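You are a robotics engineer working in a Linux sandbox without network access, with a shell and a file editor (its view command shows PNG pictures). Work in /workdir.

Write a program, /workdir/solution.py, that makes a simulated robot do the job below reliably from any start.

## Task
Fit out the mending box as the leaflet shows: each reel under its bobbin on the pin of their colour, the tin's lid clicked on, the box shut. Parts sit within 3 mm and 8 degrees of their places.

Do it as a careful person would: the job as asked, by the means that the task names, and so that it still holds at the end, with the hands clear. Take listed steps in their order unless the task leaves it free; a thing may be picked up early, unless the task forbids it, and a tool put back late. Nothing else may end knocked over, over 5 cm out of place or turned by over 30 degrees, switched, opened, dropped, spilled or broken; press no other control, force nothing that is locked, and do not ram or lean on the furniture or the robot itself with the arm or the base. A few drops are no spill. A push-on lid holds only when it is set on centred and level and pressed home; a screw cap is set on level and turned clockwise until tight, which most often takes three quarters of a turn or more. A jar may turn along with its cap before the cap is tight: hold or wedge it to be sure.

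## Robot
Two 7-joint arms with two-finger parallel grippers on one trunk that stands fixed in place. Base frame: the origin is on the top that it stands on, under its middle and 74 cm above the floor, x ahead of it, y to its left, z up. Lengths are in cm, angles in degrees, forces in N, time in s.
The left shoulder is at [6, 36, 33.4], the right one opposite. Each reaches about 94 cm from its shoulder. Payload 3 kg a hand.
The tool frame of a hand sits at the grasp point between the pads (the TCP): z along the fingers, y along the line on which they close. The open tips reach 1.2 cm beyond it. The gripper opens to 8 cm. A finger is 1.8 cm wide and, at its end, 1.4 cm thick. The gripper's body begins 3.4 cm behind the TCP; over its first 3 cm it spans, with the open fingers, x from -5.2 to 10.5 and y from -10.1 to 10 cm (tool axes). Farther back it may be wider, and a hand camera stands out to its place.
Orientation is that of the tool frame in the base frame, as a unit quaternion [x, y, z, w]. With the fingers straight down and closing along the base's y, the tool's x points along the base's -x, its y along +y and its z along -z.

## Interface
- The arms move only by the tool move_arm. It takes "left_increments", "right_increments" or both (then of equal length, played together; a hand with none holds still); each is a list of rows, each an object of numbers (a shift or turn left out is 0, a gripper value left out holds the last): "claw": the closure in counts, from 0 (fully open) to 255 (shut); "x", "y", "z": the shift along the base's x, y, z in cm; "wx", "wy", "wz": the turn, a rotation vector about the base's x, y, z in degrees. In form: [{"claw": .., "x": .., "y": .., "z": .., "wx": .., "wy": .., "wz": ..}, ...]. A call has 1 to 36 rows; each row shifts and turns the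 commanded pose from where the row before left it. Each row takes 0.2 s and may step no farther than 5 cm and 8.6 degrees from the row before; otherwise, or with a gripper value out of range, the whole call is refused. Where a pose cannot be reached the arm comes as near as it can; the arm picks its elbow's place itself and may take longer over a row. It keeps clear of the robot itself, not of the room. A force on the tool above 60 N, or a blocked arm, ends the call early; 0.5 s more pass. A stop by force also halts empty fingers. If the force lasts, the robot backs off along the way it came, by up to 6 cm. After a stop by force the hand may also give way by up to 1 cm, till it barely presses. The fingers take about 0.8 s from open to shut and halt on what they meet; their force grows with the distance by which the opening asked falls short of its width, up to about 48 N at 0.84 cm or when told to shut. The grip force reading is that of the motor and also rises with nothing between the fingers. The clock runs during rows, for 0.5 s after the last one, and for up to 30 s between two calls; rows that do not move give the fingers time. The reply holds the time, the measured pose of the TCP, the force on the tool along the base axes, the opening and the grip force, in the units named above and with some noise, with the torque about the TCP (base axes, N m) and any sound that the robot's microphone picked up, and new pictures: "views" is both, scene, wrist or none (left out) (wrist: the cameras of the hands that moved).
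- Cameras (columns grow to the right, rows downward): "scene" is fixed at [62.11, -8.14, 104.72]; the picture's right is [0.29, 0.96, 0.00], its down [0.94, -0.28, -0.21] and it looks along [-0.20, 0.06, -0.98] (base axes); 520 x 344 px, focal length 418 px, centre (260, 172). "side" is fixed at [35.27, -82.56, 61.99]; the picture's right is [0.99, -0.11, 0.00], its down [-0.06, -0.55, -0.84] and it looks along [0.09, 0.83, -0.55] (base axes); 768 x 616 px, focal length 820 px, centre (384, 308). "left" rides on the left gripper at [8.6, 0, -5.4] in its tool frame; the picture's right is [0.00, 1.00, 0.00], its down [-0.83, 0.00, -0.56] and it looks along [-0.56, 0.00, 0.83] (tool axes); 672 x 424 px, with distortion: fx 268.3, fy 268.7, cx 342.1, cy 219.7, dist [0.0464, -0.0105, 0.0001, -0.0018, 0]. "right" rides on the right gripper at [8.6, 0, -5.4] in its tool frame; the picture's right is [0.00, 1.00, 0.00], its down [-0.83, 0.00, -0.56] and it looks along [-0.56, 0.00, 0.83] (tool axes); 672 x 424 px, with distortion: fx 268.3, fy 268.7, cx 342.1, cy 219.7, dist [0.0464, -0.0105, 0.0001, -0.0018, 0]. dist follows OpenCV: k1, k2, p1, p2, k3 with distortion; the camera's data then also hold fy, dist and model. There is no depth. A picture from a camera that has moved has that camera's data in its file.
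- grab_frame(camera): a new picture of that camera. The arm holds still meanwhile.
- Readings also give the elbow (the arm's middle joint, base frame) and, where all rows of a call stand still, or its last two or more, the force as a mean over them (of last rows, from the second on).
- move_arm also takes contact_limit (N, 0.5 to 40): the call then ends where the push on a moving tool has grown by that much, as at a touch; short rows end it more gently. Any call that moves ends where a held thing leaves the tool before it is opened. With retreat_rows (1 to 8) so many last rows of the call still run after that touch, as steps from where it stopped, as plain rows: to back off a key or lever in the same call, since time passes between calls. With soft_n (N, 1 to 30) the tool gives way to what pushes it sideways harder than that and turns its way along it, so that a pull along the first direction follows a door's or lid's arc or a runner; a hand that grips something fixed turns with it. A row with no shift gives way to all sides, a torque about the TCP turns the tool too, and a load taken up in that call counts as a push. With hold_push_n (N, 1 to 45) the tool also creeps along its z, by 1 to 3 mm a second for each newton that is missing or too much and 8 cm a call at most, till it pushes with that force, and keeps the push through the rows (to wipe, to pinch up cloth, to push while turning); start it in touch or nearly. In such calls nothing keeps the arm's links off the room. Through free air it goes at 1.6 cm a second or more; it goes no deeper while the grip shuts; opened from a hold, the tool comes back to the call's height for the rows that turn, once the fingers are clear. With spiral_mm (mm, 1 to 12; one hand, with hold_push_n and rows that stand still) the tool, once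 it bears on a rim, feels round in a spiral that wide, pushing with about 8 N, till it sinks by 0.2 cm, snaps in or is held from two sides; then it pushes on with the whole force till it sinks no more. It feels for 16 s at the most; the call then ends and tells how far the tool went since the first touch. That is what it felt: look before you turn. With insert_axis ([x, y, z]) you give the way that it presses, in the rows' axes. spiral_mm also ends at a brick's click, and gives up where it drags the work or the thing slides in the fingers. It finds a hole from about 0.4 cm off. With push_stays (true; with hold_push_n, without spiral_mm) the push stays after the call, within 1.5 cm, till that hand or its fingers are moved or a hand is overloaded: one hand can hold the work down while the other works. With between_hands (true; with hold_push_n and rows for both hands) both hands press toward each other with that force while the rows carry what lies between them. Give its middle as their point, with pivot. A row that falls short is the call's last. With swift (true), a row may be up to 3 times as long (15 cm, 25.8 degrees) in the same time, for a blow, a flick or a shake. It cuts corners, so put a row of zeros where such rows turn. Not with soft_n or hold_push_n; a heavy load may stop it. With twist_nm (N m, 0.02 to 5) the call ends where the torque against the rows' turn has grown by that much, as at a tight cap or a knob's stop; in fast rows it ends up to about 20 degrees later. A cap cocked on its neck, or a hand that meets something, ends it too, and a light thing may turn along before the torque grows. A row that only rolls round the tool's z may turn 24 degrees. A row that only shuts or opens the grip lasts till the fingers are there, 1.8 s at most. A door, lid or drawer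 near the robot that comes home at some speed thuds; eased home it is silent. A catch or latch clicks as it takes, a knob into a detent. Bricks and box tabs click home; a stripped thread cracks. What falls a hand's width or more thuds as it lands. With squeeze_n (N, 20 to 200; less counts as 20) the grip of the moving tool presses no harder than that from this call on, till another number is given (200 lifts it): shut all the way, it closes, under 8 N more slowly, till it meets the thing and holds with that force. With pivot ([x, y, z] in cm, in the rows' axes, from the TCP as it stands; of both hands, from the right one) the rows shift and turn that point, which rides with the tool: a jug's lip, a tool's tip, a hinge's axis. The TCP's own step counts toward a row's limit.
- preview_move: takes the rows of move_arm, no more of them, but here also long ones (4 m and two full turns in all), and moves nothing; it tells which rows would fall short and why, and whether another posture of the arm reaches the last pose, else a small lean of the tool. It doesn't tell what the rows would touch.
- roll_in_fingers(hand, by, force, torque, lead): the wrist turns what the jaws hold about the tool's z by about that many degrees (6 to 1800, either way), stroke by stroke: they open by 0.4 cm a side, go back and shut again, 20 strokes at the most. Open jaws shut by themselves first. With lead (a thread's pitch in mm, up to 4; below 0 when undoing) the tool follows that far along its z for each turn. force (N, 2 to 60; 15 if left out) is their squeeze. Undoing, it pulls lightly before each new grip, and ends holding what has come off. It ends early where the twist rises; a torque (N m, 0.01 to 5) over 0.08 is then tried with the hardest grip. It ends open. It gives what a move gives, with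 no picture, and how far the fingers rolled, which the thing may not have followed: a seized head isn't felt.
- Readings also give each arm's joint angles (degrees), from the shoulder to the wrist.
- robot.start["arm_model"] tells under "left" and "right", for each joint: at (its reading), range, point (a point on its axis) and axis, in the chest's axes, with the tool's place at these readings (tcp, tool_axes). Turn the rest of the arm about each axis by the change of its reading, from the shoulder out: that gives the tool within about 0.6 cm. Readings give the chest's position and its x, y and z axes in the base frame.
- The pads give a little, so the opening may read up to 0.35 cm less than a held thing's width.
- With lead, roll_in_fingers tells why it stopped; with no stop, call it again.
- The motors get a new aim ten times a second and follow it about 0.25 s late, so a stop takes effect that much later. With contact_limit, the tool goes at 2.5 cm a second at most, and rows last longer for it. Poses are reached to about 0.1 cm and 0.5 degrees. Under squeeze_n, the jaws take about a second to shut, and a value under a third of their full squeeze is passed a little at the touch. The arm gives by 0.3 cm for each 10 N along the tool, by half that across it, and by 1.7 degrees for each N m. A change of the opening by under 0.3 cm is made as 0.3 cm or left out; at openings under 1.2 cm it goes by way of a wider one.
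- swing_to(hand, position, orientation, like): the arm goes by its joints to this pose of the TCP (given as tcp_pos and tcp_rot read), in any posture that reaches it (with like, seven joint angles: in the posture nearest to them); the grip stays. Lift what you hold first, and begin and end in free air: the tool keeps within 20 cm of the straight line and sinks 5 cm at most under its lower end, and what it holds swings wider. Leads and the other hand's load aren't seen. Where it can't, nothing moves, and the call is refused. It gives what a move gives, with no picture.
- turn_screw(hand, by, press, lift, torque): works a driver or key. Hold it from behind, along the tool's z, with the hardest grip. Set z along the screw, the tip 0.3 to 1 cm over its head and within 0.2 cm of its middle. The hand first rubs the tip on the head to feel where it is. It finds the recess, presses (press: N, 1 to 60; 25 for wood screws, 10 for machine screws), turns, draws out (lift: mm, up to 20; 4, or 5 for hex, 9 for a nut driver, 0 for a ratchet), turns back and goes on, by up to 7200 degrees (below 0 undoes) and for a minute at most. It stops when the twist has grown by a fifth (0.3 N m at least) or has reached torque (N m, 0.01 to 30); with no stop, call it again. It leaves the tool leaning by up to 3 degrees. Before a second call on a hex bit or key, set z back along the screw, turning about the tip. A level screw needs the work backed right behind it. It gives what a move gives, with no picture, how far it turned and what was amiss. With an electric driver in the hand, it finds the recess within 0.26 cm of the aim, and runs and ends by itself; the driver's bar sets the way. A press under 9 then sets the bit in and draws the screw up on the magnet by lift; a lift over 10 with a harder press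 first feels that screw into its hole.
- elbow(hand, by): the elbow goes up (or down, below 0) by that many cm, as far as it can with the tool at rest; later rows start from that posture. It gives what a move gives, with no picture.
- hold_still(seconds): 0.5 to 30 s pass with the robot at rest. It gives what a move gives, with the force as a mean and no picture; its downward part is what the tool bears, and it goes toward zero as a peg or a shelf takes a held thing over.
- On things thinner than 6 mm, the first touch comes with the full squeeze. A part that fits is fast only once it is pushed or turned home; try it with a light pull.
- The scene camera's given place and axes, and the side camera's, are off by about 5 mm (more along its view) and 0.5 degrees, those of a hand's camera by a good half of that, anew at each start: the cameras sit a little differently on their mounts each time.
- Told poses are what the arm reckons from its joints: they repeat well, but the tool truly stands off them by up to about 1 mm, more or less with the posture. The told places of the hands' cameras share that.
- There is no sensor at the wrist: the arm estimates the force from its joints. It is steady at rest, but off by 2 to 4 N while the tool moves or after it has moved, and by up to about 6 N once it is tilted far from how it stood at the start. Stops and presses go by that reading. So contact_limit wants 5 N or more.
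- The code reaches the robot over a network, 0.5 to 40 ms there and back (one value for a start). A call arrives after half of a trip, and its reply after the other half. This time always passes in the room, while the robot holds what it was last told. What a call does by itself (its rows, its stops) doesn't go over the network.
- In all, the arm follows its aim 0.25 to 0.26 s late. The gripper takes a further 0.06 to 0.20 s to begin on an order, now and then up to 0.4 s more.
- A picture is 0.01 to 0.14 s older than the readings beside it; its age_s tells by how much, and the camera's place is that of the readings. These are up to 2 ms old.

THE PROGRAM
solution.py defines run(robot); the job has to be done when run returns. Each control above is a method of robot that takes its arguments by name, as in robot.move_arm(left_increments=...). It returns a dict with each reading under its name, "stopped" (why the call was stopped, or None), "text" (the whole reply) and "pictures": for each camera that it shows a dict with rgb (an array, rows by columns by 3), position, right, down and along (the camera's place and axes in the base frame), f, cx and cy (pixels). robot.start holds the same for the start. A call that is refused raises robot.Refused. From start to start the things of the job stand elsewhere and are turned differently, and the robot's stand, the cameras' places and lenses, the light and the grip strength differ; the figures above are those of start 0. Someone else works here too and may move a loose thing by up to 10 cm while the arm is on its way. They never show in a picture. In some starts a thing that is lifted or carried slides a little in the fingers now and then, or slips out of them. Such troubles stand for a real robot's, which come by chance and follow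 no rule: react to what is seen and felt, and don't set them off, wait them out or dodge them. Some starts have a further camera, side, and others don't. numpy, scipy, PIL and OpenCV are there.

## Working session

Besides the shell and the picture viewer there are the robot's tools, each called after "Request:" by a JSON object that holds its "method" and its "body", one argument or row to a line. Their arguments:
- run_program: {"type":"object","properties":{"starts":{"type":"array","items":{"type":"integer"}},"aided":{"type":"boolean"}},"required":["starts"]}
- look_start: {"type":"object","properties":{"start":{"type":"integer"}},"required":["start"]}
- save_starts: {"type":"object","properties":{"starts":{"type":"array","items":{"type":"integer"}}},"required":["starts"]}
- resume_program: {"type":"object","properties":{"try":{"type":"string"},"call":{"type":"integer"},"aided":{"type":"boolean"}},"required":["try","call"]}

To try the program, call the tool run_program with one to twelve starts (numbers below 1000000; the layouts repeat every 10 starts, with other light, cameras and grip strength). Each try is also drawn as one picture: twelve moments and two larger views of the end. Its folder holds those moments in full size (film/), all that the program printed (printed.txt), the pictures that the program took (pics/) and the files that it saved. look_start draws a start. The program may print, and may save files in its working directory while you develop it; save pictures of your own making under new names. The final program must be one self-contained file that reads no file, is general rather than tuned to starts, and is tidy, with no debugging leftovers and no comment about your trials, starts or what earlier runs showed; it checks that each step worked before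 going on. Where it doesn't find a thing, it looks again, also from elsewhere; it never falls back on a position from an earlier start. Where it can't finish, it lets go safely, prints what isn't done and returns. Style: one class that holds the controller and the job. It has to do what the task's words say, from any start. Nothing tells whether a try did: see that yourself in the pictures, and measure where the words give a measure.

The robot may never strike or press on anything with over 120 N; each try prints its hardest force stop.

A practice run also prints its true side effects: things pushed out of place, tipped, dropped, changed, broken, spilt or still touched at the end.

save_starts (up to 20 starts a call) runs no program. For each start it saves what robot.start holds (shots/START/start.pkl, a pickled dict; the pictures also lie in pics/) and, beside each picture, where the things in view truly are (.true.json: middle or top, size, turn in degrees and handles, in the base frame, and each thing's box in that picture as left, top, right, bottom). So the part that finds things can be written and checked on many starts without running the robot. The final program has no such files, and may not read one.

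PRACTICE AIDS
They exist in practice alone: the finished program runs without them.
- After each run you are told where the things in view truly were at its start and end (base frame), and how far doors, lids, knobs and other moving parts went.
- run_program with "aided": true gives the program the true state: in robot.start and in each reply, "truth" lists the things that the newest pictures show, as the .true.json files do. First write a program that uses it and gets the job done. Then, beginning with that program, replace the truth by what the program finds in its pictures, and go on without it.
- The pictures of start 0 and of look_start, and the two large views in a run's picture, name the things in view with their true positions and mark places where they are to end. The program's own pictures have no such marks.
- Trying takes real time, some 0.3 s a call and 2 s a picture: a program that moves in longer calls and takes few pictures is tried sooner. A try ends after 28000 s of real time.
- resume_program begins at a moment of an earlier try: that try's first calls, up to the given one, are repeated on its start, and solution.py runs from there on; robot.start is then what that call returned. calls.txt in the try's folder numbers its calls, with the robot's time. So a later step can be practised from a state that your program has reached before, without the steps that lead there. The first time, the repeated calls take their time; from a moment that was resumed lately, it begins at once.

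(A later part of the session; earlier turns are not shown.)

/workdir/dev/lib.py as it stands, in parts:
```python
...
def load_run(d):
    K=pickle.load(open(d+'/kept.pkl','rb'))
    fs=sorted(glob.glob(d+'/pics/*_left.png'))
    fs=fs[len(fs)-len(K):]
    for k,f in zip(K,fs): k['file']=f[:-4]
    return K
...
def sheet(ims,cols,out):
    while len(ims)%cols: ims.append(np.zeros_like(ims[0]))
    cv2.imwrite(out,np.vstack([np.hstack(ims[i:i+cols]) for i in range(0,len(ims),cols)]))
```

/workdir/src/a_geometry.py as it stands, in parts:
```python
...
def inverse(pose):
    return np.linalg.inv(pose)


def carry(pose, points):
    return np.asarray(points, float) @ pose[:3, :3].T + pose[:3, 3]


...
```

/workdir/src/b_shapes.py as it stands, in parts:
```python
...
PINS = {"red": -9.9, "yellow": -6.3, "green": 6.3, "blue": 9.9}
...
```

Request:
{"method": "run_program", "body": {
  "starts": [1,3,6,8,10],
  "aided": true
}}

```text
start 1: the program ran to its end; ended at 491 s after 313 calls; force stops 0; side effects: none; picture: runs/008_start1/film.png
truly, at the start (base frame, cm): long divider middle [44.9, -5.7, 2.1], turned 40.0 degrees; short divider middle [42.9, -14.6, 2.1], turned 40.0 degrees; short divider middle [57.1, -2.8, 2.1], turned 40.0 degrees; red cotton reel middle [55.0, 28.1, 2.4], turned 40.0 degrees; red wound bobbin middle [54.5, 19.8, 1.2], turned 40.0 degrees; yellow cotton reel middle [46.3, 20.8, 2.4], turned 40.0 degrees; yellow wound bobbin middle [63.3, 27.1, 1.2], turned 40.0 degrees; green cotton reel middle [59.4, 31.7, 2.4], turned 40.0 degrees; green wound bobbin middle [50.1, 16.2, 1.2], turned 40.0 degrees; blue cotton reel middle [50.7, 24.4, 2.4], turned 40.0 degrees; blue wound bobbin middle [58.9, 23.5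, 1.2], turned 40.0 degrees; pincushion middle [66.9, 21.0, 2.3], turned 40.0 degrees; round tape measure middle [55.4, 11.4, 1.5], turned 40.0 degrees; thread wax cake middle [71.7, 15.3, 1.5], turned 40.0 degrees; button tin middle [61.1, 16.2, 1.7], turned 40.0 degrees; thimble middle [62.1, 7.3, 1.7], turned 40.0 degrees
truly, at the end (base frame, cm): long divider middle [36.5, 4.5, 2.6], turned 39.0 degrees; short divider middle [39.6, 7.0, 2.6], turned 129.0 degrees; short divider middle [33.5, 2.0, 2.6], turned 129.0 degrees; red cotton reel middle [34.6, 8.8, 2.8], turned -51.0 degrees; red wound bobbin middle [54.4, 19.8, 1.2], turned 44.0 degrees; yellow cotton reel middle [29.2, 3.5, 2.9], turned 100.0 degrees; yellow wound bobbin middle [29.2, 3.5, 5.3], turned -31.0 degrees; green cotton reel middle [39.0, 11.5, 2.9], turned -51.0 degrees; green wound bobbin middle [39.0, 11.4, 5.3], turned 14.0 degrees; blue cotton reel middle [41.8, 13.8, 2.9], turned 89.0 degrees; blue wound bobbin middle [41.8, 13.8, 5.3], turned -35.0 degrees; pincushion middle [32.7, -3.6, 2.8], turned 10.0 degrees; round tape measure middle [45.3, 6.6, 2.0], turned 20.0 degrees; thread wax cake middle [49.9, 11.6, 1.5], turned -6.0 degrees; button tin middle [38.9, 1.6, 2.2], turned 10.0 degrees; thimble middle [62.1, 7.3, 1.7], turned 40.0 degrees

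start 3: the program ran to its end; ended at 561 s after 337 calls; force stops 0; side effects: none; picture: runs/008_start3/film.png
truly, at the start (base frame, cm): long divider middle [46.4, -4.1, 2.0], turned 42.0 degrees; short divider middle [44.7, -13.0, 2.0], turned 42.0 degrees; short divider middle [58.4, -0.8, 2.0], turned 42.0 degrees; red cotton reel middle [55.4, 30.0, 2.3], turned 42.0 degrees; red wound bobbin middle [55.1, 21.8, 1.1], turned 42.0 degrees; yellow cotton reel middle [46.9, 22.5, 2.3], turned 42.0 degrees; yellow wound bobbin middle [63.7, 29.3, 1.1], turned 42.0 degrees; green cotton reel middle [59.7, 33.8, 2.3], turned 42.0 degrees; green wound bobbin middle [50.9, 18.0, 1.1], turned 42.0 degrees; blue cotton reel middle [51.2, 26.2, 2.3], turned 42.0 degrees; blue wound bobbin middle [59.4, 25.5, 1.1], turned 42.0 degrees; pincushion middle [67.5, 23.4, 2.3], turned 42.0 degrees; round tape measure middle [56.3, 13.4, 1.4], turned 42.0 degrees; thread wax cake middle [72.5, 17.8, 1.4], turned 42.0 degrees; button tin middle [61.9, 18.4, 1.7], turned 42.0 degrees; thimble middle [63.1, 9.5, 1.6], turned 42.0 degrees
truly, at the end (base frame, cm): long divider middle [37.8, 5.9, 2.5], turned 42.0 degrees; short divider middle [40.8, 8.6, 2.5], turned 132.0 degrees; short divider middle [34.8, 3.3, 2.5], turned 132.0 degrees; red cotton reel middle [27.8, 2.2, 2.8], turned -24.0 degrees; red wound bobbin middle [55.2, 21.7, 1.1], turned 42.0 degrees; yellow cotton reel middle [36.5, 7.7, 2.5], turned -25.0 degrees; yellow wound bobbin middle [37.2, 10.4, 2.1], turned -2.0 degrees; green cotton reel middle [39.9, 13.0, 2.8], turned -49.0 degrees; green wound bobbin middle [39.9, 13.0, 5.2], turned 36.0 degrees; blue cotton reel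 middle [42.6, 15.5, 2.8], turned 92.0 degrees; blue wound bobbin middle [59.5, 25.6, 1.1], turned 42.0 degrees; pincushion middle [34.3, -2.3, 2.8], turned 11.0 degrees; round tape measure middle [55.9, 13.2, 1.4], turned 41.0 degrees; thread wax cake middle [72.5, 17.9, 1.4], turned 31.0 degrees; button tin middle [40.4, 3.1, 2.2], turned 12.0 degrees; thimble middle [33.8, 7.6, 2.1], turned -16.0 degrees

start 6: the program ran to its end; ended at 518 s after 290 calls; force stops 0; side effects: none; picture: runs/008_start6/film.png
truly, at the start (base frame, cm): long divider middle [51.0, -2.9, 1.8], turned 42.0 degrees; short divider middle [49.3, -11.8, 1.8], turned 42.0 degrees; short divider middle [63.0, 0.5, 1.8], turned 42.0 degrees; red cotton reel middle [59.8, 31.3, 2.1], turned 42.0 degrees; red wound bobbin middle [59.6, 23.0, 0.9], turned 42.0 degrees; yellow cotton reel middle [51.4, 23.7, 2.1], turned 42.0 degrees; yellow wound bobbin middle [68.1, 30.6, 0.9], turned 42.0 degrees; green cotton reel middle [64.1, 35.1, 2.1], turned 42.0 degrees; green wound bobbin middle [55.4, 19.2, 0.9], turned 42.0 degrees; blue cotton reel middle [55.6, 27.5, 2.1], turned 42.0 degrees; blue wound bobbin middle [63.9, 26.8, 0.9], turned 42.0 degrees; pincushion middle [71.9, 24.7, 2.1], turned 42.0 degrees; round tape measure middle [60.8, 14.7, 1.2], turned 42.0 degrees; thread wax cake middle [77.0, 19.1, 1.2], turned 42.0 degrees; button tin middle [66.4, 19.7, 1.5], turned 42.0 degrees; thimble middle [67.7, 10.8, 1.4], turned 42.0 degrees
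truly, at the end (base frame, cm): long divider middle [42.3, 7.0, 2.3], turned 42.0 degrees; short divider middle [45.3, 9.7, 2.3], turned 132.0 degrees; short divider middle [39.3, 4.4, 2.3], turned 132.0 degrees; red cotton reel middle [56.1, 24.2, 1.5], turned -2.0 degrees; red wound bobbin middle [59.6, 23.0, 0.9], turned 42.0 degrees; yellow cotton reel middle [35.0, 5.8, 2.6], turned 103.0 degrees; yellow wound bobbin middle [35.1, 5.8, 5.0], turned -23.0 degrees; green cotton reel middle [59.4, 30.2, 2.1], turned 21.0 degrees; green wound bobbin middle [45.6, 14.9, 1.4], turned -21.0 degrees; blue cotton reel middle [55.6, 27.5, 2.1], turned 42.0 degrees; blue wound bobbin middle [63.9, 26.8, 0.9], turned 42.0 degrees; pincushion middle [51.3, 9.0, 2.5], turned -90.0 degrees; round tape measure middle [60.1, 14.3, 1.2], turned 41.0 degrees; thread wax cake middle [41.0, 11.0, 1.7], turned -39.0 degrees; button tin middle [44.8, 4.1, 2.0], turned 12.0 degrees; thimble middle [61.3, 10.3, 1.4], turned 31.0 degrees

start 8: the program ran to its end; ended at 593 s after 330 calls; force stops 0; side effects: none; picture: runs/008_start8/film.png
truly, at the start (base frame, cm): long divider middle [52.4, -1.8, 2.1], turned 43.0 degrees; short divider middle [50.9, -10.7, 2.1], turned 43.0 degrees; short divider middle [64.3, 1.9, 2.1], turned 43.0 degrees; red cotton reel middle [60.3, 32.6, 2.4], turned 43.0 degrees; red wound bobbin middle [60.3, 24.3, 1.2], turned 43.0 degrees; yellow cotton reel middle [52.0, 24.8, 2.4], turned 43.0 degrees; yellow wound bobbin middle [68.5, 32.2, 1.2], turned 43.0 degrees; green cotton reel middle [64.4, 36.5, 2.4], turned 43.0 degrees; green wound bobbin middle [56.1, 20.4, 1.2], turned 43.0 degrees; blue cotton reel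 middle [56.1, 28.7, 2.4], turned 43.0 degrees; blue wound bobbin middle [64.4, 28.3, 1.2], turned 43.0 degrees; pincushion middle [72.6, 26.3, 2.3], turned 43.0 degrees; round tape measure middle [61.7, 16.0, 1.5], turned 43.0 degrees; thread wax cake middle [77.7, 20.9, 1.5], turned 43.0 degrees; button tin middle [67.1, 21.2, 1.7], turned 43.0 degrees; thimble middle [68.7, 12.3, 1.7], turned 43.0 degrees
truly, at the end (base frame, cm): long divider middle [43.3, 7.9, 2.6], turned 43.0 degrees; short divider middle [46.2, 10.7, 2.6], turned 133.0 degrees; short divider middle [40.4, 5.2, 2.6], turned 133.0 degrees; red cotton reel middle [40.0, 13.4, 2.4], turned -45.0 degrees; red wound bobbin middle [41.7, 8.3, 2.1], turned 180.0 degrees; yellow cotton reel middle [37.9, 11.1, 2.9], turned 70.0 degrees; yellow wound bobbin middle [68.6, 32.1, 1.2], turned 44.0 degrees; green cotton reel middle [63.4, 35.7, 2.4], turned 39.0 degrees; green wound bobbin middle [52.6, 18.8, 1.2], turned 28.0 degrees; blue cotton reel middle [47.9, 17.5, 2.9], turned -82.0 degrees; blue wound bobbin middle [47.9, 17.6, 5.3], turned -37.0 degrees; pincushion middle [54.3, 22.1, 2.3], turned 61.0 degrees; round tape measure middle [61.3, 16.0, 1.5], turned 44.0 degrees; thread wax cake middle [44.2, 12.3, 4.9], turned -27.0 degrees; button tin middle [46.0, 5.1, 2.2], turned -82.0 degrees; thimble middle [68.6, 12.3, 1.7], turned 59.0 degrees

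start 10: the program ran to its end; ended at 539 s after 300 calls; force stops 0; side effects: none; picture: runs/008_start10/film.png
truly, at the start (base frame, cm): long divider middle [43.1, -8.1, 2.4], turned 39.0 degrees; short divider middle [41.0, -16.9, 2.4], turned 39.0 degrees; short divider middle [55.3, -5.3, 2.4], turned 39.0 degrees; red cotton reel middle [53.7, 25.6, 2.7], turned 39.0 degrees; red wound bobbin middle [53.0, 17.4, 1.5], turned 39.0 degrees; yellow cotton reel middle [44.8, 18.4, 2.7], turned 39.0 degrees; yellow wound bobbin middle [61.9, 24.5, 1.5], turned 39.0 degrees; green cotton reel middle [58.1, 29.2, 2.7], turned 39.0 degrees; green wound bobbin middle [48.6, 13.8, 1.5], turned 39.0 degrees; blue cotton reel middle [49.3, 22.0, 2.7], turned 39.0 degrees; blue wound bobbin middle [57.5, 20.9, 1.5], turned 39.0 degrees; pincushion middle [65.4, 18.4, 2.6], turned 39.0 degrees; round tape measure middle [53.8, 9.0, 1.8], turned 39.0 degrees; thread wax cake middle [70.2, 12.6, 1.8], turned 39.0 degrees; button tin middle [59.6, 13.7, 2.0], turned 39.0 degrees; thimble middle [60.5, 4.7, 2.0], turned 39.0 degrees
truly, at the end (base frame, cm): long divider middle [34.8, 2.3, 2.9], turned 39.0 degrees; short divider middle [37.9, 4.8, 2.9], turned 129.0 degrees; short divider middle [31.8, -0.2, 2.9], turned 129.0 degrees; red cotton reel middle [52.8, 22.6, 2.7], turned 39.0 degrees; red wound bobbin middle [52.7, 17.2, 1.5], turned 33.0 degrees; yellow cotton reel middle [44.9, 18.5, 2.7], turned 39.0 degrees; yellow wound bobbin middle [50.1, 16.6, 1.5], turned 21.0 degrees; green cotton reel middle [37.4, 9.3, 3.2], turned -51.0 degrees; green wound bobbin middle [48.6, 13.8, 1.5], turned 39.0 degrees; blue cotton reel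 middle [49.4, 21.7, 2.7], turned 39.0 degrees; blue wound bobbin middle [51.0, 13.9, 1.9], turned 33.0 degrees; pincushion middle [42.2, 3.7, 3.5], turned 21.0 degrees; round tape measure middle [44.1, 7.0, 5.4], turned -69.0 degrees; thread wax cake middle [47.7, 11.7, 2.1], turned -96.0 degrees; button tin middle [46.6, 4.8, 3.9], turned 116.0 degrees; thimble middle [54.2, 4.6, 2.0], turned 30.0 degrees
```

```bash
cd /workdir && cat >> dev/lib.py <<'EOF'
TRUE={'pincushion':'pincushion','tape measure':'round tape measure','wax cake':'thread wax cake','button tin':'button tin','thimble':'thimble'}
for c in PINS: TRUE[c+' reel']=c+' cotton reel';TRUE[c+' bobbin']=c+' wound bobbin'
def drops(pattern):
    out=[]
    for d in sorted(glob.glob(pattern)):
        K=load_run(d);names=[]
        for k in K:
            if k.get('dropped') and k['dropped'] not in names: names.append(k['dropped'])
        for n in names:
            ks=[k for k in K if k.get('dropped')==n];tr=None
            for k in ks:
                T=k['truth'];T=T['things'] if isinstance(T,dict) else T
                tr=next((t for t in T or [] if t['name']==TRUE.get(n)),tr)
            out.append((d,n,ks,tr))
    return out
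EOF
cat > /tmp/a.py <<'EOF'
exec(open('/workdir/dev/lib.py').read())
ims=[]
for i,(d,n,ks,tr) in enumerate(drops('runs/008_*')):
    print(i,d[14:],n,tr and (carry(inverse(ks[0]['mat']),tr['centre']).round(1).tolist(),tr['tilt']),end='; ')
    if n=="tin's lid" or n=="box's lid" and len(ims)%2==0 : pass
for d in sorted(glob.glob('runs/008_*')):
    K=load_run(d);k=[k for k in K if k.get('dropped')=="box's lid"]
    j=[k for k in K if k.get('dropped') and k['dropped']!="box's lid"]
    ims+= [cv2.imread(j[-1]['file']+'.png')]+([cv2.imread(k[2]['file']+'.png')] if k else [])
sheet([cv2.resize(i,None,fx=.75,fy=.75,interpolation=cv2.INTER_AREA) for i in ims],3,'dev/a.png')
EOF
python3 /tmp/a.py; grep -h TROUBLE runs/008*/log.txt | grep -v dropped; grep -h "slipped" runs/008*/log.txt
```

```text
0 1 red reel ([1.5, 4.8, 2.2], 90); 1 1 red bobbin ([23.6, 0.5, 0.6], 0); 2 1 wax cake ([14.9, -2.9, 0.9], 0); 3 1 box's lid None; 4 10 red reel ([29.2, 6.6, 1.9], 0); 5 10 yellow reel ([18.1, 6.5, 1.9], 0); 6 10 blue reel ([23.6, 6.2, 1.9], 0); 7 10 red bobbin ([23.3, 0.6, 0.7], 0); 8 10 yellow bobbin ([20.9, 1.8, 0.7], 0); 9 10 blue bobbin ([19.9, -0.9, 1.1], 90); 10 10 thimble ([16.6, -10.1, 1.2], 0); 11 10 wax cake ([15.9, -0.6, 1.3], 90); 12 10 pincushion ([7.9, -4.5, 2.7], 108); 13 10 button tin ([10.8, -5.2, 3.1], 83); 14 10 tape measure ([10.2, -2.0, 4.6], 53); 15 10 tin's lid None; 16 10 box's lid None; 17 3 red reel ([-9.9, 4.0, 2.3], 0); 18 3 yellow reel ([-0.2, 2.4, 2.0], 98); 19 3 red bobbin ([23.7, 0.4, 0.6], 0); 20 3 yellow bobbin ([2.5, 3.7, 1.4], 23); 21 3 green bobbin ([6.5, 4.0, 4.7], 0); 22 3 blue bobbin ([29.5, 0.4, 0.6], 0); 23 3 tape measure ([18.6, -6.5, 0.9], 0); 24 3 tin's lid None; 25 3 box's lid None; 26 6 red reel ([21.7, 3.7, 1.2], 90); 27 6 green reel ([28.4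, 5.9, 1.7], 0); 28 6 green bobbin ([7.9, 3.8, 1.0], 0); 29 6 blue bobbin ([29.4, 0.4, 0.5], 0); 30 6 thimble ([16.5, -10.1, 1.0], 0); 31 6 pincushion ([8.2, -4.4, 2.1], 171); 32 6 button tin ([0.0, -3.7, 1.6], 0); 33 6 tape measure ([18.2, -6.3, 0.8], 0); 34 6 tin's lid None; 35 6 box's lid None; 36 8 red reel ([1.5, 6.5, 1.8], 87); 37 8 yellow reel ([-1.6, 6.2, 2.3], 0); 38 8 green reel ([33.8, 6.5, 1.8], 0); 39 8 red bobbin ([-0.8, 1.6, 1.5], 90); 40 8 yellow bobbin ([35.1, 0.3, 0.6], 0); 41 8 green bobbin ([14.8, 1.4, 0.6], 0); 42 8 wax cake ([4.2, 2.7, 4.4], 0); 43 8 pincushion ([17.8, 2.9, 1.7], 170); 44 8 button tin ([0.1, -3.6, 1.6], 0); 45 8 tape measure ([18.7, -6.3, 0.9], 0); 46 8 tin's lid None; 47 8 box's lid None; [v83] TROUBLE it is no longer where it was
[v69] TROUBLE the fingers met something on their way down
[v99] TROUBLE it did not go into its place
[v48] TROUBLE the fingers met something on their way down
[v49] TROUBLE the fingers met something on their way down
[v90] TROUBLE it did not go into its place
```

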